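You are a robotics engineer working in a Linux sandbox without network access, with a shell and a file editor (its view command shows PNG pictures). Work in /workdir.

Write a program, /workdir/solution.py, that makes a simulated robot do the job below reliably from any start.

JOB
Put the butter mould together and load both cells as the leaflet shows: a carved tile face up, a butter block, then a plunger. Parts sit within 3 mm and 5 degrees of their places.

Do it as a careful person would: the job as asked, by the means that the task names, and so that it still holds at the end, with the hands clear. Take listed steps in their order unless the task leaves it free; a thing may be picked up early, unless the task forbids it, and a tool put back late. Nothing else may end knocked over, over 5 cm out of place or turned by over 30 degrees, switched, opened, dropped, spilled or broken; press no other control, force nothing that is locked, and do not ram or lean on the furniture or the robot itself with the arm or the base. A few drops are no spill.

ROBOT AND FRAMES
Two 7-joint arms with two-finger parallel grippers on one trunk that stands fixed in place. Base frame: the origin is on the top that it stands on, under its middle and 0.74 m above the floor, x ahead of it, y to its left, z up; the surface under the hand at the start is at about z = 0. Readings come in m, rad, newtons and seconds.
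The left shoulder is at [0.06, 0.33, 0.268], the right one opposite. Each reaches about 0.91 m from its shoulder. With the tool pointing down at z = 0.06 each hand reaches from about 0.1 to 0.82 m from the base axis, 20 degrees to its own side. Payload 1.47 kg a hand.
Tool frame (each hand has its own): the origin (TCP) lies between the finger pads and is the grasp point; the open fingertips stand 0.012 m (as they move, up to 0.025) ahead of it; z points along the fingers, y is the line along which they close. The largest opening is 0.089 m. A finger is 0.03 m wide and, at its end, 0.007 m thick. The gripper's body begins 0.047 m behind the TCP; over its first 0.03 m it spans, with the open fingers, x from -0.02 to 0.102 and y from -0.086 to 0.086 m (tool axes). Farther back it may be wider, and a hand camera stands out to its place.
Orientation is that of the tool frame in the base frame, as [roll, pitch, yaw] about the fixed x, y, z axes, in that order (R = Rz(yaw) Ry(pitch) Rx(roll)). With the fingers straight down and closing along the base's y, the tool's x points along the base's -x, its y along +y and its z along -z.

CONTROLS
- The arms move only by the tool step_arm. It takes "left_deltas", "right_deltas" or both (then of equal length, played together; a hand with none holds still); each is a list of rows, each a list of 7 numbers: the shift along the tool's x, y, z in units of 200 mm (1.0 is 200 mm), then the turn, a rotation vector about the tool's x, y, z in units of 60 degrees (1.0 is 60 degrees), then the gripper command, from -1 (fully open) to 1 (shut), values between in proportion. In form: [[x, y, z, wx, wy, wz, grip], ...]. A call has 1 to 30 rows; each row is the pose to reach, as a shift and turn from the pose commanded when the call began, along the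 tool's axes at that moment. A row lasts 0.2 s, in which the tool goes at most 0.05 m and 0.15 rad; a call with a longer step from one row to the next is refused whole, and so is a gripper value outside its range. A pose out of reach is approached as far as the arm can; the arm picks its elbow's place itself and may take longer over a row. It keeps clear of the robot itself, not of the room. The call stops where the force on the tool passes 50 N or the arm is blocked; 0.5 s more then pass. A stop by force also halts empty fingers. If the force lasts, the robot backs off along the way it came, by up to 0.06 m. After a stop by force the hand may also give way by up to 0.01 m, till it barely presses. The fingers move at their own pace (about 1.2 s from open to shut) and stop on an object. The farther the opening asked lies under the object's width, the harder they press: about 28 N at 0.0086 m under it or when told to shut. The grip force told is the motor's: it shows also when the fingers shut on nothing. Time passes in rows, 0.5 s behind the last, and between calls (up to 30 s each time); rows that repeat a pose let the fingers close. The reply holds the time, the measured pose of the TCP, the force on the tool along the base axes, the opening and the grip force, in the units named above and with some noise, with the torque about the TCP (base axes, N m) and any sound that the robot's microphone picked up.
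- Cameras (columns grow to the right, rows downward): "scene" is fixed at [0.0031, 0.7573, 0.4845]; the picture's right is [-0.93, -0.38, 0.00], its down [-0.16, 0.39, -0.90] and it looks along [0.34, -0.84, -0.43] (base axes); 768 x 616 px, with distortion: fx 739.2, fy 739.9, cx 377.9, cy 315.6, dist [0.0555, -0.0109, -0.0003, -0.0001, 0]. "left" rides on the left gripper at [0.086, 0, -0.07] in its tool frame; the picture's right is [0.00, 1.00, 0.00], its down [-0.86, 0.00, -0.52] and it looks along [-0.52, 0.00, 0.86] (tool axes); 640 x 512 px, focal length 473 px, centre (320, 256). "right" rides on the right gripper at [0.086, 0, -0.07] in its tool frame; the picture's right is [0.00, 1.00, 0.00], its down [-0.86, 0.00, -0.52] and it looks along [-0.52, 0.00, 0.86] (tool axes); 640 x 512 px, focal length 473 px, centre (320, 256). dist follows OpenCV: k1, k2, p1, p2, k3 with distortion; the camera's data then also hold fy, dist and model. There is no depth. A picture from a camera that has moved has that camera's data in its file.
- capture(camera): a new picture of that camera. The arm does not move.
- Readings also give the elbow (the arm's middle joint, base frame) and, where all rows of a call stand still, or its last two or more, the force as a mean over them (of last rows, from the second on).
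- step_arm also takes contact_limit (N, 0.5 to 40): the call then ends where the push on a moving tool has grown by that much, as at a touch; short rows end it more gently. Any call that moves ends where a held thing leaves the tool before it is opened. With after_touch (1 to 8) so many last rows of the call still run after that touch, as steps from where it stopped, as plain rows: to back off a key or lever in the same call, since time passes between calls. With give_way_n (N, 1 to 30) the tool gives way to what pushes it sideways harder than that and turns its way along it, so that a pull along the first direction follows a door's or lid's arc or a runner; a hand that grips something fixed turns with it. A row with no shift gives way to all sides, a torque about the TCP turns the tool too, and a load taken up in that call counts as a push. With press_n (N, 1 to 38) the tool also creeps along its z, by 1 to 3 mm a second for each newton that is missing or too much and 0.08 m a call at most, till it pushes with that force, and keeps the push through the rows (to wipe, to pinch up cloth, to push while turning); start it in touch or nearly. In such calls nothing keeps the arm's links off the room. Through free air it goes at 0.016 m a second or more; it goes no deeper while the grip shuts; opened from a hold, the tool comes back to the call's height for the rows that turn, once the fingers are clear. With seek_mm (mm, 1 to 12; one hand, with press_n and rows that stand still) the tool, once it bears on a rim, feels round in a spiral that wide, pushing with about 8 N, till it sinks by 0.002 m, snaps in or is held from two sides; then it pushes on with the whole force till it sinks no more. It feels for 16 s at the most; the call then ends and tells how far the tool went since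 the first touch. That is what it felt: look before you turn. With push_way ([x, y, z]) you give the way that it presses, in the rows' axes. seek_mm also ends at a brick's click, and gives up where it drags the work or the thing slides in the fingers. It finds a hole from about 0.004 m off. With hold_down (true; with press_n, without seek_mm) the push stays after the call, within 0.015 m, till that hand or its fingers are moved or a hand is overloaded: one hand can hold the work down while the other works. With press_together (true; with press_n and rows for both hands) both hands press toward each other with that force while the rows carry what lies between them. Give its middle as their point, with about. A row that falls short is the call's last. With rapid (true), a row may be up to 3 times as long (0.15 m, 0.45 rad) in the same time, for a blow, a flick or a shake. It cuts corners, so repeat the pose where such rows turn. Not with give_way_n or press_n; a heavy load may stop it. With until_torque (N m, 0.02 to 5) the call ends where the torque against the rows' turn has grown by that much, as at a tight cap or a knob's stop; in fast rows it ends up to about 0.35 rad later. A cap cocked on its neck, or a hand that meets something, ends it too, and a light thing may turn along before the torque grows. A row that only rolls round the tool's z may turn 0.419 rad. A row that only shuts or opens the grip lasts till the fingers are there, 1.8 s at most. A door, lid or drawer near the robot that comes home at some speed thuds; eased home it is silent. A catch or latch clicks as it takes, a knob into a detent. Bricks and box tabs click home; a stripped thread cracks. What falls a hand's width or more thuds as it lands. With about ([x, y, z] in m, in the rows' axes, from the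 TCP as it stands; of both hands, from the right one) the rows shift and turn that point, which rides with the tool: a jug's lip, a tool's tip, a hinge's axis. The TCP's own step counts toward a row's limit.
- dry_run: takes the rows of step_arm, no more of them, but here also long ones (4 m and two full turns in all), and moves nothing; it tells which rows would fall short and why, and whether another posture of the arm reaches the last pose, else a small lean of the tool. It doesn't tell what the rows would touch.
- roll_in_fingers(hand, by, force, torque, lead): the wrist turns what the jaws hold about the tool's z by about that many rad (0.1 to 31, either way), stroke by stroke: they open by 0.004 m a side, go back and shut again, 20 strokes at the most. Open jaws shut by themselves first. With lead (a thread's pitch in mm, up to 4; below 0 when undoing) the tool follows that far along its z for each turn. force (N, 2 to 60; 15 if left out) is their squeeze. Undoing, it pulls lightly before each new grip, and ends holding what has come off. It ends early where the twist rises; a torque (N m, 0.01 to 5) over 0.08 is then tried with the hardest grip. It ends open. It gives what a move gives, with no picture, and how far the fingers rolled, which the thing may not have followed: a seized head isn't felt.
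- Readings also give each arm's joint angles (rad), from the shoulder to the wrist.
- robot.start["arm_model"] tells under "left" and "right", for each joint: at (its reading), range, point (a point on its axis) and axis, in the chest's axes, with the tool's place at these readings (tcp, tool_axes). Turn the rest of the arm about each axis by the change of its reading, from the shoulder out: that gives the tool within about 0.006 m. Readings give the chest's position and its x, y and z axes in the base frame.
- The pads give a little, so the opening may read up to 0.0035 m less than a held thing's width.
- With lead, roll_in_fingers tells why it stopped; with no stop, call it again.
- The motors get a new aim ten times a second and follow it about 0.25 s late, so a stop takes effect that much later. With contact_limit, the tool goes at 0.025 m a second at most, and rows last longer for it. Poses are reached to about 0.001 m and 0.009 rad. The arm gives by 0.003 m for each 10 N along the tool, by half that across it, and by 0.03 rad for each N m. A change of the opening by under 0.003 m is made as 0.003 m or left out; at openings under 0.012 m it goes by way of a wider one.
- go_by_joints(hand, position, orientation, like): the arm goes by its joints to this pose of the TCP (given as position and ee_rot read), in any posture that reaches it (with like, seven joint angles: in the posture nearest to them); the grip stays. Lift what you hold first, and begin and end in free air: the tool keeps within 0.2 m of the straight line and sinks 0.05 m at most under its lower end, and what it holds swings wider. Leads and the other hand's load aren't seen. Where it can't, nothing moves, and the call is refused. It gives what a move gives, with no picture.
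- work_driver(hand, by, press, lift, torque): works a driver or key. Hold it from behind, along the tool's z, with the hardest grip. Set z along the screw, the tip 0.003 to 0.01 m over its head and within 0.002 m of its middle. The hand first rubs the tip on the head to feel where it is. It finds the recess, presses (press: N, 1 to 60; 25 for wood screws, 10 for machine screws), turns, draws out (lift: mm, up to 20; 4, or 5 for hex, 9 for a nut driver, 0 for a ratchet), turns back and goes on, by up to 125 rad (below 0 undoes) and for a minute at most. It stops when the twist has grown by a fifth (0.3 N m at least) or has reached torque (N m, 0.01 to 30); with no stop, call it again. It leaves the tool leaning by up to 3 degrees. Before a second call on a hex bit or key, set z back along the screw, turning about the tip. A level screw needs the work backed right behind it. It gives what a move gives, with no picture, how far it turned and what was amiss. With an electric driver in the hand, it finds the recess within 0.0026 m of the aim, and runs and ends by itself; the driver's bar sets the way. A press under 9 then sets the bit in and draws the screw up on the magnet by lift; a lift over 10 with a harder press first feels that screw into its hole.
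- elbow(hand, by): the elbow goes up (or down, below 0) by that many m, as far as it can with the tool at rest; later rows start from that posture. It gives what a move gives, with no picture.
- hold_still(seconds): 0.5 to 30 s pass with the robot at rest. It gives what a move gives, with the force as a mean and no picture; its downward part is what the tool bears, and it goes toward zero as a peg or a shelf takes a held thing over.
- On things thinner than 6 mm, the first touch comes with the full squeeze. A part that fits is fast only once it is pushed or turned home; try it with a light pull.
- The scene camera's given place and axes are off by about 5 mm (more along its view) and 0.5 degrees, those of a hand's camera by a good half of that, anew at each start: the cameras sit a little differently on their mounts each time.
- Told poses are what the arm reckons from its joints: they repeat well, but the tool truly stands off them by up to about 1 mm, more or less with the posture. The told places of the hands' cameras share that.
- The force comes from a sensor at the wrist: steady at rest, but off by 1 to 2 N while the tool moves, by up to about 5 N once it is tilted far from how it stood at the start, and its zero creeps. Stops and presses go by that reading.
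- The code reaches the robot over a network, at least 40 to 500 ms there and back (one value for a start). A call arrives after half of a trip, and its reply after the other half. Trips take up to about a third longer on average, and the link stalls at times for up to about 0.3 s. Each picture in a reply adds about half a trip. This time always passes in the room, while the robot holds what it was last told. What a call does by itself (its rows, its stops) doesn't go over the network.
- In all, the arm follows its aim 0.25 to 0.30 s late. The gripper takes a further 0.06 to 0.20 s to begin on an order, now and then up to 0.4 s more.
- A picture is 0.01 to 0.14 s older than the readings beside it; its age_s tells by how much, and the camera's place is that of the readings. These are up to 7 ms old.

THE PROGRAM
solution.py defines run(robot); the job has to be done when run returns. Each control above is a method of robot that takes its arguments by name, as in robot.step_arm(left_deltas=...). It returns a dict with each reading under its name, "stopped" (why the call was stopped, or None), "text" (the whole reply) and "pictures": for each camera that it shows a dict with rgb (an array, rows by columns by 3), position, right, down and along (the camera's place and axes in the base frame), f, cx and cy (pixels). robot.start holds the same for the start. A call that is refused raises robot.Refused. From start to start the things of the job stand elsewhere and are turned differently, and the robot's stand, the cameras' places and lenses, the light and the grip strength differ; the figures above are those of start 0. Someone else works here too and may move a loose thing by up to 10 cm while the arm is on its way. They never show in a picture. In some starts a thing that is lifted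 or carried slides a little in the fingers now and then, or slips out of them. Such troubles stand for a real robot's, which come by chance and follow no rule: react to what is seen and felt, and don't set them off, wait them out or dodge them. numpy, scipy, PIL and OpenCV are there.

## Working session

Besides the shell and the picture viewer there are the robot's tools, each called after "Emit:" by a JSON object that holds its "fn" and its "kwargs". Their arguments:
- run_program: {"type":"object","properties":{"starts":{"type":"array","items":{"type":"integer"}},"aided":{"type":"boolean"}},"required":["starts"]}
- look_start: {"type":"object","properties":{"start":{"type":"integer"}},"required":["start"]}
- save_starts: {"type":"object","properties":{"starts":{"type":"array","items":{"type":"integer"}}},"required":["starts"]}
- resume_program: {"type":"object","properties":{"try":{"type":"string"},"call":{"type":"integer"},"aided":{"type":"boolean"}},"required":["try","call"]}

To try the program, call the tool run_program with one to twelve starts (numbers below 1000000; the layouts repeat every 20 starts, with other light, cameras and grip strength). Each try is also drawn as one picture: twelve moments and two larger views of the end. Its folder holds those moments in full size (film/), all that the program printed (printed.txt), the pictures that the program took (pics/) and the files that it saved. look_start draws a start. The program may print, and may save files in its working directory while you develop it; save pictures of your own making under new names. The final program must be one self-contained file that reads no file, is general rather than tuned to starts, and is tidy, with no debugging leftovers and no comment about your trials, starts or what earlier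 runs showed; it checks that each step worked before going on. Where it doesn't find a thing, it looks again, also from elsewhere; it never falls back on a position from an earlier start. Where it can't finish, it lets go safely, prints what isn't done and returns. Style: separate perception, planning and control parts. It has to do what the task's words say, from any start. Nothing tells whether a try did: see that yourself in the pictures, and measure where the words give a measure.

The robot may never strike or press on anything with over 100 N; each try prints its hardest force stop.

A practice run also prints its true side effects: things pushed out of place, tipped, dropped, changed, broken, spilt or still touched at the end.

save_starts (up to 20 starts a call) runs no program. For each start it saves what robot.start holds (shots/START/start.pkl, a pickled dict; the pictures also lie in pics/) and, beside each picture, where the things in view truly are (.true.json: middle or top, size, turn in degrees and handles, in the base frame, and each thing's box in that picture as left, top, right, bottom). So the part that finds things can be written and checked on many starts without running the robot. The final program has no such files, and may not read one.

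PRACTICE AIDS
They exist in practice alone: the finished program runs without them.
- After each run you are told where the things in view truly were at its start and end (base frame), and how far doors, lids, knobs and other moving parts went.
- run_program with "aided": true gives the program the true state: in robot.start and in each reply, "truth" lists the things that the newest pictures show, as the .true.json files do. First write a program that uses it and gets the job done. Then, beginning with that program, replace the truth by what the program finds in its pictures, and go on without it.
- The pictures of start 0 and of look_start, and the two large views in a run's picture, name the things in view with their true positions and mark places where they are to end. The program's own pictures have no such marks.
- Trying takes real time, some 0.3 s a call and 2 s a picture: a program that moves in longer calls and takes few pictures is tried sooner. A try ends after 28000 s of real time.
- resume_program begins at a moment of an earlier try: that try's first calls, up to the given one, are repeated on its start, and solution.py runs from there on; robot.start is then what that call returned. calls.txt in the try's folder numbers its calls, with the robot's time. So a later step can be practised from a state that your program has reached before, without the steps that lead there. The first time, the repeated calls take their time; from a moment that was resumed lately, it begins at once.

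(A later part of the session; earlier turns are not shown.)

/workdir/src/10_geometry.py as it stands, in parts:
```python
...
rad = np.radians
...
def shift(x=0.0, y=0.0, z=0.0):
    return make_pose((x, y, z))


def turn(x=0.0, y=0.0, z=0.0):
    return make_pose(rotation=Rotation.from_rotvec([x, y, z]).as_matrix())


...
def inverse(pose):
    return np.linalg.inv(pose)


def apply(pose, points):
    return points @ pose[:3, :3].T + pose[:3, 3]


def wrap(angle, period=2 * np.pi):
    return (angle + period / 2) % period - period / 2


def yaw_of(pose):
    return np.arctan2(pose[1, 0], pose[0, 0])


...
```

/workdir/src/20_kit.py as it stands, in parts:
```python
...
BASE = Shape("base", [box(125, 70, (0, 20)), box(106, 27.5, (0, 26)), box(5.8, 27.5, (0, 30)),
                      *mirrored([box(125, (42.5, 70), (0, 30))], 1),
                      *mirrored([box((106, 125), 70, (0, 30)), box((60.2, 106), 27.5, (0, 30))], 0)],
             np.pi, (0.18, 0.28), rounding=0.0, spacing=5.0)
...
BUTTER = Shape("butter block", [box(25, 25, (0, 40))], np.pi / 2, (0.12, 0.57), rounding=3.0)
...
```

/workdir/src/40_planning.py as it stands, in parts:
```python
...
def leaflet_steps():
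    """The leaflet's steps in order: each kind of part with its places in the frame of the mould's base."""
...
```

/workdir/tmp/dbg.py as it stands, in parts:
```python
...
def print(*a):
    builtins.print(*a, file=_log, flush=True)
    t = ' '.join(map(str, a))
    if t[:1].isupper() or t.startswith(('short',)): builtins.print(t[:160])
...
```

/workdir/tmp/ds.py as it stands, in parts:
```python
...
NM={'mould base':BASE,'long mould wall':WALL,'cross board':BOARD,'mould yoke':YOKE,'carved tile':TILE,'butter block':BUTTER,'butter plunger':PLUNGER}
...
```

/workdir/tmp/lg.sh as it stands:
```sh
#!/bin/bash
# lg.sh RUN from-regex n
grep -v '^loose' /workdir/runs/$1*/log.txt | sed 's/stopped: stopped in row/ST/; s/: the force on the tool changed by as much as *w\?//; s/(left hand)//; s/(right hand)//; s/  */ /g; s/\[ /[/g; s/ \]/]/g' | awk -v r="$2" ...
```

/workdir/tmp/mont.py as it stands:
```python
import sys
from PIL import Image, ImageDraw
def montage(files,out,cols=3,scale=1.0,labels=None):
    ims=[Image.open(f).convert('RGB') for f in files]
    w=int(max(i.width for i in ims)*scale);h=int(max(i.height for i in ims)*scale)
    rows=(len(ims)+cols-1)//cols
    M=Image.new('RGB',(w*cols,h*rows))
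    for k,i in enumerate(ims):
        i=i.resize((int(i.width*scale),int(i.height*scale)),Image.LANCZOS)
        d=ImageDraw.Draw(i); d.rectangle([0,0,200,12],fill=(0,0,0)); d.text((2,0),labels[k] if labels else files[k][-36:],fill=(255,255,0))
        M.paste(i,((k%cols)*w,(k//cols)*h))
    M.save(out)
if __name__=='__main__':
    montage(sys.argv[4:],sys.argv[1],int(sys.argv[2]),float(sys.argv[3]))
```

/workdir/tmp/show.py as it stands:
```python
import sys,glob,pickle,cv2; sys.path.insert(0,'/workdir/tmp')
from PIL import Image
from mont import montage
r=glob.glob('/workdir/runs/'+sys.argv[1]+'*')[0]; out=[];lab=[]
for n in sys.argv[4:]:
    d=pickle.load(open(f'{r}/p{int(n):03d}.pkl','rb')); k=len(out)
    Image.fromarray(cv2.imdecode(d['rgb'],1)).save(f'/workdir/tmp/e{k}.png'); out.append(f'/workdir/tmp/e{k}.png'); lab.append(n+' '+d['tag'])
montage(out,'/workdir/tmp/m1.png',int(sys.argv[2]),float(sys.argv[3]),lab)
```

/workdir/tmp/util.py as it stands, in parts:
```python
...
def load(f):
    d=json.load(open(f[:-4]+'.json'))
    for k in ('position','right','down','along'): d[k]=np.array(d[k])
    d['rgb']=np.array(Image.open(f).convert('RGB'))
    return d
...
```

Emit:
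{"fn": "run_program", "kwargs": {"starts": [121,125,131,136,122,123,124,126,128,130,133,138], "aided": true}}

```text
start 121: the program ran to its end; ended at 270 s after 164 calls; force stops 0; side effects: none; picture: runs/026_start121/film.png
truly, at the start (base frame, m): mould base middle [0.328, 0.044, 0.015], turned 14.0 degrees; long mould wall middle [0.382, 0.35, 0.042], turned -79.0 degrees; long mould wall middle [0.333, 0.341, 0.042], turned 101.0 degrees; cross board middle [0.242, 0.313, 0.041], turned -79.0 degrees; cross board middle [0.251, 0.264, 0.041], turned -79.0 degrees; cross board middle [0.26, 0.215, 0.041], turned -79.0 degrees; mould yoke middle [0.228, 0.428, 0.022], turned -79.0 degrees; mould yoke middle [0.238, 0.374, 0.022], turned -79.0 degrees; carved tile middle [0.359, -0.193, 0.012], turned -89.0 degrees; butter block middle [0.354, -0.288, 0.024], turned -96.0 degrees; butter block middle [0.214, -0.298, 0.024], turned -130.0 degrees; butter plunger middle [0.238, -0.376, 0.03], turned -88.0 degrees; mould leaflet middle [0.64, 0.059, 0.133], turned -93.0 degrees; wall tray middle [0.299, 0.334, 0.006], turned -79.0 degrees; print tray middle [0.299, -0.285, 0.006], turned -93.0 degrees
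truly, at the end (base frame, m): mould base middle [0.328, 0.044, 0.015], turned 14.0 degrees; long mould wall middle [0.32, 0.078, 0.058], turned -166.0 degrees; long mould wall middle [0.336, 0.009, 0.058], turned 14.0 degrees; cross board middle [0.242, 0.313, 0.041], turned -79.0 degrees; cross board middle [0.251, 0.264, 0.041], turned -79.0 degrees; cross board middle [0.26, 0.215, 0.041], turned -79.0 degrees; mould yoke middle [0.228, 0.428, 0.022], turned -79.0 degrees; mould yoke middle [0.238, 0.374, 0.022], turned -79.0 degrees; carved tile middle [0.297, 0.035, 0.034], turned 14.0 degrees; butter block middle [0.354, -0.288, 0.024], turned -96.0 degrees; butter plunger middle [0.348, -0.383, 0.03], turned -93.0 degrees; carved tile middle [0.36, 0.052, 0.034], turned 104.0 degrees; butter block middle [0.214, -0.298, 0.024], turned -130.0 degrees; yellow t-shirt middle [0.26, 0.652, 0.022], its own corners (two of the hem, then the upper outer ends) [[0.283, 0.601, 0.003], [0.254, 0.656, 0.002], [0.322, 0.684, 0.001], [0.145, 0.608, 0.002]], the middle of its top edge [0.225, 0.697, 0.002], 22% lying open; wall tray middle [0.299, 0.334, 0.006], turned -79.0 degrees; print tray middle [0.299, -0.285, 0.006], turned -93.0 degrees
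Not done: no cross board is to be found. Not fitted: 3 x cross board, 2 x yoke, 2 x butter block, 2 x plunger.
pictures 48 real 729

start 125: the program ran to its end; ended at 571 s after 347 calls; force stops 0; side effects: none; picture: runs/026_start125/film.png
truly, at the start (base frame, m): mould base middle [0.265, 0.098, 0.015], turned -172.0 degrees; long mould wall middle [0.363, 0.368, 0.042], turned -96.0 degrees; long mould wall middle [0.313, 0.373, 0.042], turned 84.0 degrees; cross board middle [0.218, 0.372, 0.041], turned -96.0 degrees; cross board middle [0.213, 0.322, 0.041], turned -96.0 degrees; cross board middle [0.208, 0.273, 0.041], turned -96.0 degrees; mould yoke middle [0.237, 0.486, 0.022], turned -96.0 degrees; mould yoke middle [0.231, 0.431, 0.022], turned -96.0 degrees; carved tile middle [0.351, -0.133, 0.012], turned -84.0 degrees; butter block middle [0.354, -0.228, 0.024], turned -91.0 degrees; butter plunger middle [0.357, -0.323, 0.03], turned -88.0 degrees; carved tile middle [0.201, -0.134, 0.012], turned 93.0 degrees; butter block middle [0.222, -0.214, 0.024], turned 53.0 degrees; butter plunger middle [0.247, -0.326, 0.03], turned -83.0 degrees; mould leaflet middle [0.602, 0.041, 0.133], turned -81.0 degrees; yellow t-shirt middle [0.26, 0.702, 0.022], its own corners (two of the hem, then the upper outer ends) [[0.283, 0.651, 0.003], [0.254, 0.706, 0.002], [0.322, 0.734, 0.001], [0.145, 0.658, 0.002]], the middle of its top edge [0.225, 0.747, 0.002], 22% lying open
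truly, at the end (base frame, m): mould base middle [0.265, 0.098, 0.015], turned -172.0 degrees; long mould wall middle [0.259, 0.132, 0.058], turned -172.0 degrees; long mould wall middle [0.27, 0.062, 0.058], turned 8.0 degrees; cross board middle [0.33, 0.106, 0.067], turned -172.0 degrees; cross board middle [0.199, 0.087, 0.067], turned -172.0 degrees; cross board middle [0.264, 0.096, 0.067], turned -172.0 degrees; mould yoke middle [0.35, 0.109, 0.086], turned -172.0 degrees; mould yoke middle [0.178, 0.085, 0.086], turned -172.0 degrees; carved tile middle [0.297, 0.101, 0.034], turned 9.0 degrees; butter plunger middle [0.297, 0.102, 0.108], turned 8.0 degrees; carved tile middle [0.233, 0.091, 0.034], turned -172.0 degrees; butter plunger middle [0.23, 0.093, 0.108], turned 97.0 degrees; wall tray middle [0.278, 0.376, 0.006], turned -96.0 degrees; yellow t-shirt middle [0.26, 0.702, 0.022], its own corners (two of the hem, then the upper outer ends) [[0.283, 0.651, 0.003], [0.254, 0.706, 0.002], [0.322, 0.734, 0.001], [0.145, 0.658, 0.002]], the middle of its top edge [0.225, 0.747, 0.002], 22% lying open; print tray middle [0.298, -0.23, 0.006], turned -88.0 degrees
The mould is put together and both cells are loaded.
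pictures 70 real 1578

start 131: the program ran to its end; ended at 608 s after 361 calls; force stops 0; side effects: none; picture: runs/026_start131/film.png
truly, at the start (base frame, m): mould base middle [0.224, 0.073, 0.015], turned -159.0 degrees; long mould wall middle [0.334, 0.365, 0.042], turned -88.0 degrees; long mould wall middle [0.284, 0.364, 0.042], turned 92.0 degrees; cross board middle [0.189, 0.351, 0.041], turned -88.0 degrees; cross board middle [0.191, 0.301, 0.041], turned -88.0 degrees; cross board middle [0.192, 0.251, 0.041], turned -88.0 degrees; mould yoke middle [0.194, 0.467, 0.022], turned -88.0 degrees; mould yoke middle [0.196, 0.412, 0.022], turned -88.0 degrees; carved tile middle [0.319, -0.138, 0.012], turned -89.0 degrees; butter block middle [0.315, -0.233, 0.024], turned -96.0 degrees; butter plunger middle [0.31, -0.328, 0.03], turned -93.0 degrees; carved tile middle [0.21, -0.132, 0.012], turned -98.0 degrees; butter block middle [0.181, -0.235, 0.024], turned 167.0 degrees; butter plunger middle [0.2, -0.322, 0.03], turned -88.0 degrees; mould leaflet middle [0.557, 0.075, 0.133], turned -87.0 degrees; wall tray middle [0.249, 0.363, 0.006], turned -88.0 degrees
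truly, at the end (base frame, m): mould base middle [0.224, 0.073, 0.015], turned -159.0 degrees; long mould wall middle [0.212, 0.106, 0.058], turned -159.0 degrees; long mould wall middle [0.238, 0.04, 0.058], turned 21.0 degrees; cross board middle [0.287, 0.095, 0.067], turned -159.0 degrees; cross board middle [0.163, 0.048, 0.067], turned -159.0 degrees; cross board middle [0.225, 0.072, 0.067], turned -159.0 degrees; mould yoke middle [0.307, 0.103, 0.086], turned -159.0 degrees; mould yoke middle [0.144, 0.042, 0.086], turned -159.0 degrees; carved tile middle [0.256, 0.084, 0.034], turned 21.0 degrees; butter block middle [0.256, 0.084, 0.062], turned 21.0 degrees; butter plunger middle [0.256, 0.084, 0.108], turned 20.0 degrees; carved tile middle [0.194, 0.061, 0.034], turned 21.0 degrees; butter block middle [0.194, 0.061, 0.062], turned -70.0 degrees; butter plunger middle [0.194, 0.06, 0.108], turned 111.0 degrees; wall tray middle [0.249, 0.363, 0.006], turned -88.0 degrees; yellow t-shirt middle [0.21, 0.702, 0.022], its own corners (two of the hem, then the upper outer ends) [[0.233, 0.651, 0.003], [0.204, 0.706, 0.002], [0.272, 0.734, 0.001], [0.095, 0.658, 0.002]], the middle of its top edge [0.175, 0.747, 0.002], 22% lying open
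The mould is put together and both cells are loaded.
pictures 77 real 1682

start 136: the program ran to its end; ended at 635 s after 394 calls; force stops 0; side effects: none; picture: runs/026_start136/film.png
truly, at the start (base frame, m): mould base middle [0.311, -0.145, 0.015], turned -81.0 degrees; long mould wall middle [0.451, 0.161, 0.042], turned -89.0 degrees; long mould wall middle [0.401, 0.16, 0.042], turned 91.0 degrees; cross board middle [0.307, 0.148, 0.041], turned -89.0 degrees; cross board middle [0.307, 0.098, 0.041], turned -89.0 degrees; cross board middle [0.308, 0.048, 0.041], turned -89.0 degrees; mould yoke middle [0.313, 0.263, 0.022], turned -89.0 degrees; mould yoke middle [0.313, 0.208, 0.022], turned -89.0 degrees; carved tile middle [0.415, -0.385, 0.012], turned -86.0 degrees; butter block middle [0.415, -0.48, 0.024], turned -93.0 degrees; butter plunger middle [0.415, -0.575, 0.03], turned -90.0 degrees; carved tile middle [0.305, -0.385, 0.012], turned -95.0 degrees; butter block middle [0.17, -0.493, 0.02], turned 31.0 degrees; butter plunger middle [0.305, -0.575, 0.03], turned -85.0 degrees; mould leaflet middle [0.645, -0.169, 0.133], turned -98.0 degrees; print tray middle [0.36, -0.48, 0.006], turned -90.0 degrees
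truly, at the end (base frame, m): mould base middle [0.311, -0.145, 0.015], turned -81.0 degrees; long mould wall middle [0.276, -0.152, 0.058], turned -81.0 degrees; long mould wall middle [0.345, -0.14, 0.058], turned 99.0 degrees; cross board middle [0.3, -0.08, 0.067], turned 99.0 degrees; cross board middle [0.321, -0.211, 0.067], turned -81.0 degrees; cross board middle [0.311, -0.146, 0.067], turned -80.0 degrees; mould yoke middle [0.296, -0.061, 0.086], turned 99.0 degrees; mould yoke middle [0.325, -0.233, 0.086], turned 99.0 degrees; carved tile middle [0.306, -0.112, 0.034], turned 8.0 degrees; butter plunger middle [0.304, -0.113, 0.108], turned 9.0 degrees; carved tile middle [0.315, -0.178, 0.034], turned 9.0 degrees; butter plunger middle [0.317, -0.178, 0.108], turned 10.0 degrees; yellow t-shirt middle [0.31, 0.452, 0.022], its own corners (two of the hem, then the upper outer ends) [[0.333, 0.401, 0.003], [0.304, 0.456, 0.002], [0.372, 0.484, 0.001], [0.195, 0.408, 0.002]], the middle of its top edge [0.275, 0.497, 0.002], 22% lying open; print tray middle [0.36, -0.48, 0.006], turned -90.0 degrees; wall tray middle [0.366, 0.159, 0.006], turned -89.0 degrees
Untwist [-2.473, 1.108, 2.4, 2.391, -0.654, 1.695, -1.73]
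The mould is put together and both cells are loaded.
pictures 73 real 1713

start 122: the program ran to its end; ended at 668 s after 395 calls; force stops 0; side effects: none; picture: runs/026_start122/film.png
truly, at the start (base frame, m): mould base middle [0.368, -0.063, 0.015], turned -18.0 degrees; long mould wall middle [0.443, 0.229, 0.042], turned -89.0 degrees; long mould wall middle [0.393, 0.229, 0.042], turned 91.0 degrees; cross board middle [0.298, 0.218, 0.041], turned -89.0 degrees; cross board middle [0.299, 0.168, 0.041], turned -89.0 degrees; cross board middle [0.299, 0.118, 0.041], turned -89.0 degrees; mould yoke middle [0.305, 0.333, 0.022], turned -89.0 degrees; mould yoke middle [0.305, 0.278, 0.022], turned -89.0 degrees; carved tile middle [0.415, -0.28, 0.012], turned -85.0 degrees; butter block middle [0.418, -0.375, 0.024], turned -92.0 degrees; butter plunger middle [0.42, -0.47, 0.03], turned -89.0 degrees; carved tile middle [0.305, -0.282, 0.012], turned -94.0 degrees; butter block middle [0.308, -0.377, 0.024], turned -85.0 degrees; butter plunger middle [0.31, -0.472, 0.03], turned -84.0 degrees; wall tray middle [0.358, 0.228, 0.006], turned -89.0 degrees; print tray middle [0.363, -0.376, 0.006], turned -89.0 degrees
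truly, at the end (base frame, m): mould base middle [0.368, -0.063, 0.015], turned -18.0 degrees; long mould wall middle [0.358, -0.097, 0.058], turned -18.0 degrees; long mould wall middle [0.379, -0.03, 0.058], turned 163.0 degrees; cross board middle [0.304, -0.044, 0.067], turned 163.0 degrees; cross board middle [0.431, -0.084, 0.067], turned 163.0 degrees; cross board middle [0.368, -0.064, 0.067], turned -17.0 degrees; mould yoke middle [0.284, -0.037, 0.086], turned 163.0 degrees; mould yoke middle [0.451, -0.09, 0.086], turned 162.0 degrees; carved tile middle [0.4, -0.075, 0.034], turned -18.0 degrees; butter plunger middle [0.398, -0.073, 0.108], turned 73.0 degrees; carved tile middle [0.337, -0.055, 0.034], turned -18.0 degrees; butter plunger middle [0.335, -0.053, 0.108], turned 72.0 degrees; yellow t-shirt middle [0.31, 0.552, 0.022], its own corners (two of the hem, then the upper outer ends) [[0.333, 0.501, 0.003], [0.304, 0.556, 0.002], [0.372, 0.584, 0.001], [0.195, 0.508, 0.002]], the middle of its top edge [0.275, 0.597, 0.002], 22% lying open; print tray middle [0.363, -0.376, 0.006], turned -89.0 degrees; wall tray middle [0.358, 0.228, 0.006], turned -89.0 degrees
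Untwist [-2.503, 1.087, 2.405, 2.396, -0.637, 1.67, -1.754]
The mould is put together and both cells are loaded.
pictures 73 real 1838

start 123: the program ran to its end; ended at 636 s after 327 calls; force stops 0; side effects: none; picture: runs/026_start123/film.png
truly, at the start (base frame, m): mould base middle [0.33, -0.08, 0.015], turned -164.0 degrees; long mould wall middle [0.44, 0.211, 0.042], turned -86.0 degrees; long mould wall middle [0.39, 0.207, 0.042], turned 94.0 degrees; cross board middle [0.296, 0.19, 0.041], turned -86.0 degrees; cross board middle [0.3, 0.14, 0.041], turned -86.0 degrees; cross board middle [0.304, 0.09, 0.041], turned -86.0 degrees; mould yoke middle [0.295, 0.305, 0.022], turned -86.0 degrees; mould yoke middle [0.3, 0.25, 0.022], turned -86.0 degrees; carved tile middle [0.401, -0.292, 0.012], turned -80.0 degrees; butter block middle [0.411, -0.387, 0.024], turned -87.0 degrees; butter plunger middle [0.421, -0.481, 0.03], turned -84.0 degrees; carved tile middle [0.292, -0.304, 0.012], turned -89.0 degrees; butter block middle [0.302, -0.399, 0.024], turned -80.0 degrees; butter plunger middle [0.312, -0.493, 0.03], turned -79.0 degrees; print tray middle [0.356, -0.393, 0.006], turned -84.0 degrees; wall tray middle [0.355, 0.205, 0.006], turned -86.0 degrees
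truly, at the end (base frame, m): mould base middle [0.33, -0.08, 0.015], turned -164.0 degrees; long mould wall middle [0.32, -0.046, 0.058], turned -164.0 degrees; long mould wall middle [0.339, -0.114, 0.058], turned 16.0 degrees; cross board middle [0.394, -0.062, 0.067], turned -164.0 degrees; cross board middle [0.266, -0.098, 0.067], turned 16.0 degrees; cross board middle [0.33, -0.08, 0.067], turned 16.0 degrees; mould yoke middle [0.414, -0.056, 0.086], turned -164.0 degrees; mould yoke middle [0.245, -0.104, 0.086], turned -164.0 degrees; carved tile middle [0.298, -0.089, 0.034], turned -164.0 degrees; butter plunger middle [0.299, -0.088, 0.108], turned -75.0 degrees; carved tile middle [0.362, -0.07, 0.034], turned -74.0 degrees; butter plunger middle [0.363, -0.071, 0.108], turned -74.0 degrees; yellow t-shirt middle [0.31, 0.552, 0.022], its own corners (two of the hem, then the upper outer ends) [[0.333, 0.501, 0.003], [0.304, 0.556, 0.002], [0.372, 0.584, 0.001], [0.195, 0.508, 0.002]], the middle of its top edge [0.275, 0.597, 0.002], 22% lying open; print tray middle [0.356, -0.393, 0.006], turned -84.0 degrees; wall tray middle [0.355, 0.205, 0.006], turned -86.0 degrees
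Untwist [-2.066, 1.461, 2.393, 2.337, -0.86, 2.035, -1.426]
The mould is put together and both cells are loaded.
pictures 68 real 1664

start 124: the program ran to its end; ended at 914 s after 492 calls; force stops 0; side effects: none; picture: runs/026_start124/film.png
truly, at the start (base frame, m): mould base middle [0.356, -0.052, 0.015], turned -12.0 degrees; long mould wall middle [0.404, 0.271, 0.042], turned -84.0 degrees; long mould wall middle [0.354, 0.266, 0.042], turned 96.0 degrees; cross board middle [0.261, 0.246, 0.041], turned -84.0 degrees; cross board middle [0.266, 0.196, 0.041], turned -84.0 degrees; cross board middle [0.272, 0.146, 0.041], turned -84.0 degrees; mould yoke middle [0.256, 0.361, 0.022], turned -84.0 degrees; mould yoke middle [0.262, 0.306, 0.022], turned -84.0 degrees; carved tile middle [0.36, -0.292, 0.012], turned -86.0 degrees; butter block middle [0.36, -0.387, 0.024], turned -93.0 degrees; butter plunger middle [0.36, -0.482, 0.03], turned -90.0 degrees; carved tile middle [0.25, -0.292, 0.012], turned -95.0 degrees; butter block middle [0.25, -0.387, 0.024], turned -86.0 degrees; butter plunger middle [0.25, -0.482, 0.03], turned -85.0 degrees; print tray middle [0.305, -0.387, 0.006], turned -90.0 degrees; mould leaflet middle [0.651, -0.133, 0.133], turned -89.0 degrees
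truly, at the end (base frame, m): mould base middle [0.356, -0.052, 0.015], turned -12.0 degrees; long mould wall middle [0.35, -0.087, 0.058], turned -12.0 degrees; long mould wall middle [0.365, -0.018, 0.058], turned 168.0 degrees; cross board middle [0.292, -0.039, 0.067], turned 168.0 degrees; cross board middle [0.421, -0.067, 0.067], turned 168.0 degrees; cross board middle [0.357, -0.052, 0.067], turned -12.0 degrees; mould yoke middle [0.273, -0.034, 0.086], turned 168.0 degrees; mould yoke middle [0.443, -0.071, 0.086], turned 168.0 degrees; carved tile middle [0.389, -0.059, 0.034], turned -12.0 degrees; butter plunger middle [0.39, -0.059, 0.108], turned 78.0 degrees; carved tile middle [0.325, -0.046, 0.034], turned 78.0 degrees; butter plunger middle [0.325, -0.046, 0.108], turned 77.0 degrees; yellow t-shirt middle [0.26, 0.552, 0.022], its own corners (two of the hem, then the upper outer ends) [[0.283, 0.501, 0.003], [0.254, 0.556, 0.002], [0.322, 0.584, 0.001], [0.145, 0.508, 0.002]], the middle of its top edge [0.225, 0.597, 0.002], 22% lying open; print tray middle [0.305, -0.387, 0.006], turned -90.0 degrees; wall tray middle [0.319, 0.262, 0.006], turned -84.0 degrees
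A butter block may lie off the middle of its cell.
Trying again: the plunger is not where it was seen
The mould is put together and both cells are loaded.
pictures 81 real 2442

start 126: the program ran to its end; ended at 653 s after 378 calls; force stops 0; side effects: none; picture: runs/026_start126/film.png
truly, at the start (base frame, m): mould base middle [0.323, 0.037, 0.015], turned -76.0 degrees; long mould wall middle [0.417, 0.357, 0.042], turned -92.0 degrees; long mould wall middle [0.367, 0.359, 0.042], turned 88.0 degrees; cross board middle [0.272, 0.352, 0.041], turned -92.0 degrees; cross board middle [0.271, 0.302, 0.041], turned -92.0 degrees; cross board middle [0.269, 0.252, 0.041], turned -92.0 degrees; mould yoke middle [0.284, 0.466, 0.022], turned -92.0 degrees; mould yoke middle [0.282, 0.411, 0.022], turned -92.0 degrees; carved tile middle [0.41, -0.193, 0.012], turned -85.0 degrees; butter block middle [0.412, -0.288, 0.024], turned -92.0 degrees; butter plunger middle [0.414, -0.383, 0.03], turned -89.0 degrees; carved tile middle [0.3, -0.195, 0.012], turned -94.0 degrees; butter block middle [0.262, -0.285, 0.024], turned 5.0 degrees; butter plunger middle [0.304, -0.385, 0.03], turned -84.0 degrees; wall tray middle [0.332, 0.36, 0.006], turned -92.0 degrees; print tray middle [0.357, -0.289, 0.006], turned -89.0 degrees
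truly, at the end (base frame, m): mould base middle [0.323, 0.037, 0.015], turned -76.0 degrees; long mould wall middle [0.289, 0.027, 0.058], turned -76.0 degrees; long mould wall middle [0.357, 0.044, 0.058], turned 104.0 degrees; cross board middle [0.307, 0.1, 0.067], turned 104.0 degrees; cross board middle [0.339, -0.028, 0.067], turned 104.0 degrees; cross board middle [0.322, 0.036, 0.067], turned 104.0 degrees; mould yoke middle [0.302, 0.119, 0.086], turned 104.0 degrees; mould yoke middle [0.344, -0.05, 0.086], turned 104.0 degrees; carved tile middle [0.316, 0.068, 0.034], turned -76.0 degrees; butter plunger middle [0.314, 0.069, 0.108], turned 14.0 degrees; carved tile middle [0.33, 0.004, 0.034], turned -77.0 degrees; butter plunger middle [0.329, 0.004, 0.108], turned 14.0 degrees; wall tray middle [0.332, 0.36, 0.006], turned -92.0 degrees; yellow t-shirt middle [0.31, 0.652, 0.022], its own corners (two of the hem, then the upper outer ends) [[0.333, 0.601, 0.003], [0.304, 0.656, 0.002], [0.372, 0.684, 0.001], [0.195, 0.608, 0.002]], the middle of its top edge [0.275, 0.697, 0.002], 22% lying open; print tray middle [0.357, -0.289, 0.006], turned -89.0 degrees
The mould is put together and both cells are loaded.
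pictures 73 real 1770

start 128: the program ran to its end; ended at 549 s after 334 calls; force stops 0; side effects: none; picture: runs/026_start128/film.png
truly, at the start (base frame, m): mould base middle [0.377, 0.034, 0.015], turned -35.0 degrees; long mould wall middle [0.445, 0.34, 0.042], turned -90.0 degrees; long mould wall middle [0.395, 0.34, 0.042], turned 90.0 degrees; cross board middle [0.3, 0.33, 0.041], turned -90.0 degrees; cross board middle [0.3, 0.28, 0.041], turned -90.0 degrees; cross board middle [0.3, 0.23, 0.041], turned -90.0 degrees; mould yoke middle [0.308, 0.445, 0.022], turned -90.0 degrees; mould yoke middle [0.308, 0.39, 0.022], turned -90.0 degrees; carved tile middle [0.405, -0.188, 0.012], turned -89.0 degrees; butter block middle [0.4, -0.283, 0.024], turned -96.0 degrees; butter plunger middle [0.395, -0.378, 0.03], turned -93.0 degrees; carved tile middle [0.295, -0.183, 0.012], turned -98.0 degrees; butter block middle [0.29, -0.278, 0.024], turned -89.0 degrees; butter plunger middle [0.286, -0.372, 0.03], turned -88.0 degrees; wall tray middle [0.36, 0.34, 0.006], turned -90.0 degrees; print tray middle [0.345, -0.28, 0.006], turned -93.0 degrees
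truly, at the end (base frame, m): mould base middle [0.377, 0.034, 0.015], turned -35.0 degrees; long mould wall middle [0.358, 0.005, 0.058], turned -35.0 degrees; long mould wall middle [0.398, 0.062, 0.058], turned 145.0 degrees; cross board middle [0.324, 0.072, 0.067], turned 145.0 degrees; cross board middle [0.432, -0.004, 0.067], turned 145.0 degrees; cross board middle [0.377, 0.033, 0.067], turned 145.0 degrees; mould yoke middle [0.306, 0.083, 0.086], turned 145.0 degrees; mould yoke middle [0.449, -0.016, 0.086], turned 145.0 degrees; carved tile middle [0.405, 0.015, 0.034], turned -36.0 degrees; butter plunger middle [0.404, 0.015, 0.108], turned -35.0 degrees; carved tile middle [0.351, 0.053, 0.034], turned -36.0 degrees; butter plunger middle [0.349, 0.053, 0.108], turned 55.0 degrees; wall tray middle [0.36, 0.34, 0.006], turned -90.0 degrees; print tray middle [0.345, -0.28, 0.006], turned -93.0 degrees
Untwist [-2.368, 1.189, 2.382, 2.375, -0.71, 1.773, -1.655]
The mould is put together and both cells are loaded.
pictures 70 real 1493

start 130: the program ran to its end; ended at 760 s after 396 calls; force stops 0; side effects: none; picture: runs/026_start130/film.png
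truly, at the start (base frame, m): mould base middle [0.289, 0.068, 0.015], turned 156.0 degrees; long mould wall middle [0.412, 0.385, 0.042], turned -90.0 degrees; long mould wall middle [0.362, 0.385, 0.042], turned 90.0 degrees; cross board middle [0.267, 0.375, 0.041], turned -90.0 degrees; cross board middle [0.267, 0.325, 0.041], turned -90.0 degrees; cross board middle [0.267, 0.275, 0.041], turned -90.0 degrees; mould yoke middle [0.274, 0.49, 0.022], turned -90.0 degrees; mould yoke middle [0.274, 0.435, 0.022], turned -90.0 degrees; carved tile middle [0.361, -0.145, 0.012], turned -85.0 degrees; butter block middle [0.362, -0.24, 0.024], turned -92.0 degrees; butter plunger middle [0.364, -0.335, 0.03], turned -89.0 degrees; carved tile middle [0.251, -0.147, 0.012], turned -94.0 degrees; butter block middle [0.252, -0.242, 0.024], turned -85.0 degrees; butter plunger middle [0.254, -0.337, 0.03], turned -84.0 degrees; wall tray middle [0.327, 0.385, 0.006], turned -90.0 degrees; mould leaflet middle [0.611, 0.188, 0.133], turned -95.0 degrees
truly, at the end (base frame, m): mould base middle [0.289, 0.068, 0.015], turned 156.0 degrees; long mould wall middle [0.276, 0.035, 0.058], turned -24.0 degrees; long mould wall middle [0.304, 0.1, 0.058], turned 156.0 degrees; cross board middle [0.23, 0.095, 0.067], turned 156.0 degrees; cross board middle [0.35, 0.04, 0.067], turned 156.0 degrees; cross board middle [0.29, 0.068, 0.067], turned 156.0 degrees; mould yoke middle [0.211, 0.102, 0.086], turned 156.0 degrees; mould yoke middle [0.37, 0.032, 0.086], turned 156.0 degrees; carved tile middle [0.26, 0.083, 0.034], turned -24.0 degrees; butter plunger middle [0.259, 0.081, 0.108], turned -24.0 degrees; carved tile middle [0.321, 0.056, 0.034], turned -24.0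 degrees; butter plunger middle [0.318, 0.055, 0.108], turned 66.0 degrees; wall tray middle [0.326, 0.385, 0.006], turned -90.0 degrees; yellow t-shirt middle [0.26, 0.702, 0.022], its own corners (two of the hem, then the upper outer ends) [[0.283, 0.651, 0.003], [0.254, 0.706, 0.002], [0.322, 0.734, 0.001], [0.145, 0.658, 0.002]], the middle of its top edge [0.225, 0.747, 0.002], 22% lying open; print tray middle [0.307, -0.241, 0.006], turned -89.0 degrees
Untwist [-2.032, 1.482, 2.398, 2.327, -0.869, 2.066, -1.398]
The mould is put together and both cells are loaded.
pictures 76 real 2071

start 133: the program ran to its end; ended at 700 s after 398 calls; force stops 0; side effects: none; picture: runs/026_start133/film.png
truly, at the start (base frame, m): mould base middle [0.363, -0.074, 0.015], turned 46.0 degrees; long mould wall middle [0.419, 0.266, 0.042], turned -80.0 degrees; long mould wall middle [0.369, 0.257, 0.042], turned 100.0 degrees; cross board middle [0.277, 0.231, 0.041], turned -80.0 degrees; cross board middle [0.286, 0.182, 0.041], turned -80.0 degrees; cross board middle [0.294, 0.133, 0.041], turned -80.0 degrees; carved tile middle [0.397, -0.294, 0.012], turned -83.0 degrees; butter block middle [0.402, -0.389, 0.024], turned -90.0 degrees; butter plunger middle [0.406, -0.484, 0.03], turned -87.0 degrees; carved tile middle [0.287, -0.3, 0.012], turned -92.0 degrees; butter block middle [0.292, -0.394, 0.024], turned -83.0 degrees; butter plunger middle [0.297, -0.489, 0.03], turned -82.0 degrees; wall tray middle [0.335, 0.251, 0.006], turned -80.0 degrees; mould leaflet middle [0.645, -0.099, 0.133], turned -89.0 degrees; print tray middle [0.347, -0.392, 0.006], turned -87.0 degrees
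truly, at the end (base frame, m): mould base middle [0.363, -0.074, 0.015], turned 46.0 degrees; long mould wall middle [0.338, -0.049, 0.058], turned -134.0 degrees; long mould wall middle [0.389, -0.098, 0.058], turned 46.0 degrees; cross board middle [0.411, -0.026, 0.067], turned -134.0 degrees; cross board middle [0.317, -0.121, 0.067], turned 46.0 degrees; cross board middle [0.364, -0.073, 0.067], turned 46.0 degrees; mould yoke middle [0.425, -0.011, 0.086], turned -134.0 degrees; mould yoke middle [0.304, -0.135, 0.086], turned -134.0 degrees; carved tile middle [0.341, -0.097, 0.034], turned -134.0 degrees; butter plunger middle [0.341, -0.095, 0.108], turned -44.0 degrees; carved tile middle [0.386, -0.051, 0.034], turned -44.0 degrees; butter plunger middle [0.387, -0.049, 0.108], turned -44.0 degrees; yellow t-shirt middle [0.31, 0.552, 0.022], its own corners (two of the hem, then the upper outer ends) [[0.333, 0.501, 0.003], [0.304, 0.556, 0.002], [0.372, 0.584, 0.001], [0.195, 0.508, 0.002]], the middle of its top edge [0.275, 0.597, 0.002], 22% lying open; print tray middle [0.347, -0.392, 0.006], turned -87.0 degrees; wall tray middle [0.335, 0.252, 0.006], turned -80.0 degrees
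Untwist [-2.505, 1.082, 2.407, 2.395, -0.637, 1.672, -1.759]
Trying again: the butter block is not where it was seen
The mould is put together and both cells are loaded.
pictures 77 real 1886

start 138: the program ran to its end; ended at 607 s after 370 calls; force stops 0; side effects: none; picture: runs/026_start138/film.png
truly, at the start (base frame, m): mould base middle [0.347, -0.072, 0.015], turned 32.0 degrees; long mould wall middle [0.436, 0.281, 0.042], turned -87.0 degrees; long mould wall middle [0.386, 0.278, 0.042], turned 93.0 degrees; cross board middle [0.292, 0.263, 0.041], turned -87.0 degrees; cross board middle [0.294, 0.213, 0.041], turned -87.0 degrees; cross board middle [0.297, 0.163, 0.041], turned -87.0 degrees; mould yoke middle [0.294, 0.378, 0.022], turned -87.0 degrees; mould yoke middle [0.297, 0.323, 0.022], turned -87.0 degrees; carved tile middle [0.392, -0.289, 0.012], turned -81.0 degrees; butter block middle [0.4, -0.384, 0.024], turned -88.0 degrees; butter plunger middle [0.408, -0.478, 0.03], turned -85.0 degrees; carved tile middle [0.282, -0.299, 0.012], turned -90.0 degrees; butter block middle [0.29, -0.393, 0.024], turned -81.0 degrees; butter plunger middle [0.299, -0.488, 0.03], turned -80.0 degrees; mould leaflet middle [0.628, 0.045, 0.133], turned -95.0 degrees; wall tray middle [0.351, 0.276, 0.006], turned -87.0 degrees
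truly, at the end (base frame, m): mould base middle [0.347, -0.072, 0.015], turned 32.0 degrees; long mould wall middle [0.327, -0.043, 0.058], turned -147.0 degrees; long mould wall middle [0.365, -0.102, 0.058], turned 32.0 degrees; cross board middle [0.403, -0.038, 0.067], turned -148.0 degrees; cross board middle [0.291, -0.108, 0.067], turned -148.0 degrees; cross board middle [0.347, -0.073, 0.067], turned -148.0 degrees; mould yoke middle [0.421, -0.026, 0.086], turned -148.0 degrees; mould yoke middle [0.273, -0.12, 0.086], turned -148.0 degrees; carved tile middle [0.32, -0.091, 0.034], turned -147.0 degrees; butter plunger middle [0.32, -0.09, 0.108], turned -58.0 degrees; carved tile middle [0.375, -0.056, 0.034], turned -58.0 degrees; butter plunger middle [0.375, -0.055, 0.108], turned -58.0 degrees; yellow t-shirt middle [0.31, 0.552, 0.022], its own corners (two of the hem, then the upper outer ends) [[0.333, 0.501, 0.003], [0.304, 0.556, 0.002], [0.372, 0.584, 0.001], [0.195, 0.508, 0.002]], the middle of its top edge [0.275, 0.597, 0.002], 22% lying open; print tray middle [0.345, -0.389, 0.006], turned -85.0 degrees; wall tray middle [0.351, 0.276, 0.006], turned -87.0 degrees
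Untwist [-2.126, 1.407, 2.381, 2.347, -0.833, 1.979, -1.466]
The mould is put together and both cells are loaded.
pictures 73 real 1671
```

```bash
cd /workdir; ls runs/026_start124 | grep -v pkl; cat > tmp/acc.py <<'E'
import sys,glob,pickle; sys.path.insert(0,'/workdir/tmp')
from ds import *
PL=[(sh,pl) for sh,pls in leaflet_steps() for pl in pls]
for r in sorted(glob.glob('/workdir/runs/'+sys.argv[1]+'*')):
    last={}; base=None; yaws=[]
    for f in sorted(glob.glob(r+'/p*.pkl'))[10:]:
        d=pickle.load(open(f,'rb'))
        mine=next((p for n,p,_ in d['things'] if n=='base'),None)
        for t in d['truth'] or []:
            if t['name']=='mould base' and mine is not None: base=shift(*(1000*np.array(t['centre'][:2])))@turn(z=rad(t['yaw'])+np.clip(wrap(yaw_of(mine)-rad(t['yaw']),np.pi),-rad(.5),rad(.5)))
        if base is None or d['tag'] not in('check','view'): continue
        for t in d['truth'] or []:
            if t['name'] in NM and NM[t['name']] is not BASE:
                q=apply(inverse(base),1000*np.array(t['centre'])); s=NM[t['name']]
                for k,(sh,pl) in enumerate(PL):
                    e=q-apply(pl,sh.centre)
                    if sh is s and np.linalg.norm(e)<15: last[k]=(np.linalg.norm(e),abs(wrap(t['yaw']-np.degrees(yaw_of(base)),90)),t['tilt'],e)
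    print(r[-3:],*[f"{PL[k][0].name.split()[-1][:2] if PL[k][0] is not BUTTER else 'BU'} {v[0]:.1f}"+(f'/{max(v[1:3]):.0f}°' if max(v[1:3])>2.5 else '')+('!' if v[0]>2.5 else '') for k,v in sorted(last.items())])
E
python3 tmp/acc.py 026; grep -h "  butter" runs/026_start1{24,25,31,36}/log.txt | head -30; grep ^loose runs/026_start121/log.txt | cut -c1-330
```

```text
calls.txt
film
film.png
log.txt
pics
printed.txt
solution.py
121 ti 1.6 ti 0.2 wa 1.1 wa 0.3
122 ti 2.0 ti 2.1 wa 0.8 wa 0.6 bo 1.0 bo 1.4 bo 1.1 yo 1.0 yo 0.7 BU 0.5 BU 1.1 pl 1.5 pl 1.5
123 ti 0.9 ti 0.3 wa 0.5 wa 0.8 bo 0.0 bo 0.6 bo 0.6 yo 0.3 yo 1.3 BU 0.3 BU 1.7 pl 1.3 pl 1.3
124 ti 1.6 ti 0.7 wa 1.6 wa 1.7 bo 1.0 bo 1.0 bo 1.2 yo 2.2 yo 2.0 BU 1.0 BU 2.0 pl 1.6 pl 1.7
125 ti 1.9 ti 2.4 wa 1.2 wa 1.4 bo 2.2 bo 1.5 bo 1.7 yo 1.9 yo 1.0 BU 1.9 BU 1.3 pl 1.0 pl 2.4
126 ti 1.4 ti 1.4 wa 1.6 wa 1.4 bo 1.4 bo 1.1 bo 0.9 yo 2.5! yo 2.5 BU 1.0 BU 0.1 pl 1.1 pl 2.2
128 ti 1.0 ti 1.0 wa 1.2 wa 1.1 bo 1.0 bo 1.0 bo 1.0 yo 1.1 yo 0.7 BU 0.0 BU 0.0 pl 1.0 pl 0.0
130 ti 2.2 ti 2.1 wa 0.9 wa 1.5 bo 1.0 bo 1.5 bo 1.5 yo 1.6 yo 2.0 BU 1.1 BU 1.8 pl 1.2 pl 0.4
131 ti 1.3 ti 0.9 wa 0.5 wa 1.6 bo 1.4 bo 1.9 bo 1.8 yo 1.8 yo 1.5 BU 1.3 BU 0.9 pl 1.3 pl 1.6
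133 ti 1.2 ti 0.8 wa 0.8 wa 0.8 bo 1.4 bo 0.6 bo 2.3 yo 2.2 yo 1.6 BU 0.8 BU 1.7 pl 2.9! pl 1.7
136 ti 0.5 ti 1.3 wa 1.5 wa 0.8 bo 1.0 bo 0.5 bo 1.0 yo 2.3 yo 2.0 BU 0.5 BU 1.4 pl 1.8 pl 0.8
138 ti 1.5 ti 1.7 wa 0.9 wa 1.3 bo 1.0 bo 0.7 bo 1.4 yo 1.4 yo 0.9 BU 1.3 BU 0.9 pl 0.9 pl 0.7
   butter [ 2.17 -2.3  -0.01 24.33] 0.54 12
   butter [-0.1   0.6   0.   24.58] 0.36 12
   butter [ 0.73 -1.1  -0.03 24.45] 0.33 12
   butter [ 1.6  -0.17 -0.01 24.52] 0.39 12
   butter [ 1.8  -0.13 -0.01 24.33] 0.29 12
   butter [ 1.33  0.1  -0.01 24.45] 0.39 12
   butter [ 1.4   0.3  -0.01 24.55] 0.37 12
   butter [ 1.43  0.33 -0.01 24.45] 0.43 12
   butter [-2.2   2.67  0.01 24.23] 0.44 12
   butter [-1.4   0.2   0.   24.53] 0.54 12
   butter [-0.37 -0.87 -0.   24.68] 0.32 12
   butter [-0.97 -0.73  0.   24.55] 0.47 12
   butter [-3.37 -0.8  -0.03 24.38] 0.63 12
   butter [-1.27  0.13 -0.   24.5 ] 0.44 12
   butter [-2.8  -1.97  0.02 24.28] 0.5 12
   butter [-0.47  0.03  0.01 24.55] 0.43 12
   butter [-1.63 -0.8   0.01 24.55] 0.11 12
   butter [-0.43  0.43 -0.01 24.47] 0.27 12
   butter [ 0.73  2.5   0.   24.25] 0.23 12
   butter [ 1.1   0.27  0.   24.45] 0.16 12
loose [('nger', [349, -383, 1], 1.0), ('nger', [239, -376, 2], 0.99), ('tile', [359, -192, 4], 0.99), ('tile', [220, -175, 4], 0.98), ('lock', [214, -298, 2], 0.97), ('lock', [354, -287, 1], 0.96), ('yoke', [239, 375, 3], 0.83), ('wall', [384, 351, 3], 0.81), ('wall', [334, 341, 3], 0.77)]
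loose [('nger', [239, -376, 2], 1.0), ('lock', [355, -287, 1], 0.99), ('lock', [214, -298, 1], 0.98), ('nger', [349, -383, 1], 0.98), ('yoke', [238, 375, 5], 0.8)]
loose [('nger', [239, -377, 2], 0.99), ('nger', [349, -383, 2], 0.98), ('lock', [214, -297, 2], 0.97), ('lock', [355, -288, 2], 0.93), ('yoke', [239, 375, 4], 0.79), ('yoke', [229, 429, 3], 0.75)]
```

```bash
cd /workdir && python3 tmp/show.py 026_start121 3 0.95 1 2 4; tmp/lg.sh 026_start133 '^plunger' 22 150;  tmp/lg.sh 026_start124 '^butter' 60 150 | tail -32
```

```text
plunger right at 623.4 picture 68 cost 0.3 lean 0 wrist 153 r 381
 hover [-1.87 -0.38 -0.12 0. 0. -0.31] [1.0] 41
 down [-0.08 -0.13 0.24 0. 0. -0.1] [1.0] 26
 shut 27.9 27.4 [-0.3 -0.3 -0.2] [0.1 -0.14 -0.33 -0.09 0. 0.21] [-0.326, 0.03, -0.091, 2.574, 0.003, 0.538, -0.466]
 held tight [-0.38 0.34 -0.16 -0.23 -0.08 -0.3] 0.91 0.89 38 *
 base [-0.09 0.32 0.62 -0. -0.01 -0.06] 0.96 198
 settled 0 0.51
 down to [-0.22 0.28 0.5 -0.02 0.31 -0.02] [-0.3 -0.2 -0.3] [0.02, -0.04, 0.01]
 base [0.32 0.31 0.29 0. 0. 0.12] 0.88 256
 check [0.63 0.43 -1.47 -0.09 -0.03 0.01] 1.0 26 1.7 0.1
plunger right at 655.0 picture 72 cost 0.3 lean 0 wrist 138 r 287
 hover [-1.43 0.14 0.25 0. 0. 0.08] [1.0] 41
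 down [-0.23 -0.14 0.08 0. 0. 0.23] [1.0] 26
 shut 27.9 22.8 [-0.2 0. 0.7] [0.05 -0.08 -0.25 0.09 -0.11 0.23] [-0.363, -0.276, -0.264, 2.89, -0.141, 0.524, -0.63]
 held tight [-0.31 0.38 -0.43 -0.26 -0.07 -0.17] 0.85 0.82 39 *
 base [-0.88 -0.29 -0.52 0. 0. 0.01] 0.83 317
 settled 1 0.25
 down to [0.07 -0.12 -0.33 0.12 0.24 0.12] [-0.2 0. -0.2] [-0.02, -0.03, 0.01]
 base [0.34 -0.16 -0.11 0. -0. -0.05] 0.81 407
 check [0.54 0.24 -0.72 -0.19 -0.03 0.09] 1.0 27 0.9 0.2
 base [0.24 0.24 -0.03 -0. 0. -0.19] 0.78 507
 check [0.09 -0.89 -0.16 -0.78 -0.05 0.62] 0.0 0 0.8 1.0
 butter [1.8 -0.13 -0.01 24.33] 0.29 12
 ST 13 as asked; the comm [333.1 -48.5 109.3] [-0.6 -0.1 0.8] 16.1
 base [0.04 -0.18 0.19 -0. 0. -0.05] 0.75 482
 butter [1.33 0.1 -0.01 24.45] 0.39 12
 ST 13 as asked; the comm [333.3 -49.1 109.2] [-1. -0.4 1.1] 15.6
 base [0.07 0.02 -0.07 0. 0. 0.] 0.79 489
 butter [1.4 0.3 -0.01 24.55] 0.37 12
 ST 13 as asked; the comm [332.9 -49.2 109.] [-0.5 -0.1 1.1] 16.4
 base [-0.29 0.38 -0.36 -0. 0. -0.02] 0.75 522
 butter [1.43 0.33 -0.01 24.45] 0.43 12
 ST 6 as asked; the comma [334.3 -49.9 125.] [-0.3 -0.8 1.2] 6.8
A butter block may lie off the middle of its cell.
plunger right at 807.5 picture 70 cost 0.5 lean 0 wrist 153 r 337
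 hover [-0. 0. 0. -0. 0. 0.] [0.0] 41
Trying again: the plunger is not where it was seen
plunger right at 822.8 picture 72 cost 0.6 lean 0 wrist 166 r 294
 hover [-0.99 0.02 1.23 -0. 0. 1.03] [0.83] 41
 down [-0.02 0.19 0.29 0. 0. 0.09] [1.0] 33
 shut 28.1 27.6 [-0.6 -0.2 0.6] [-0.15 0.24 0.49 -0.09 0. 0.06] [-0.298, -0.243, 0.054, 2.869, 0.023, 0.513, -0.283]
 held tight [-0.5 -0.57 -0.07 0.38 -0.04 0.1] 0.95 0.91 39 *
 base [0.74 -0.51 0.46 0.01 -0. -0.02] 0.92 196
 settled 1 0.93
 down to [-1.1 -0.33 -0.08 -0. 0.16 -0.13] [-0.7 -0.4 -0.1] [0.06, -0.1, 0.0]
 base [-0.15 0.37 0.31 -0. 0. 0.01] 0.92 266
 check [-0.98 -0.56 -1.14 0.14 0.1 -0.19] 1.0 27 1.6 0.3
plunger right at 862.2 picture 76 cost 0.4 lean 0 wrist 136 r 245
 hover [-0.98 1.25 0.72 0. 0. 0.35] [1.0] 41
 down [-0.05 -0.04 0.45 -0. 0. -0.04] [1.0] 33
 shut 28.1 22.5 [-0.4 -0.1 0.6] [-0.13 0.07 0.55 0.03 -0.11 -0.02] [-0.571, -0.452, -0.145, 3.032, -0.12, 0.562, -0.684]
 held tight [-0.63 -0.56 0.2 0.38 -0.09 -0.42] 1.0 1.0 39 *
 base [-0.63 -0.24 -0.45 -0.01 0.01 -0.16] 0.79 310
 settled 0 0.39
```

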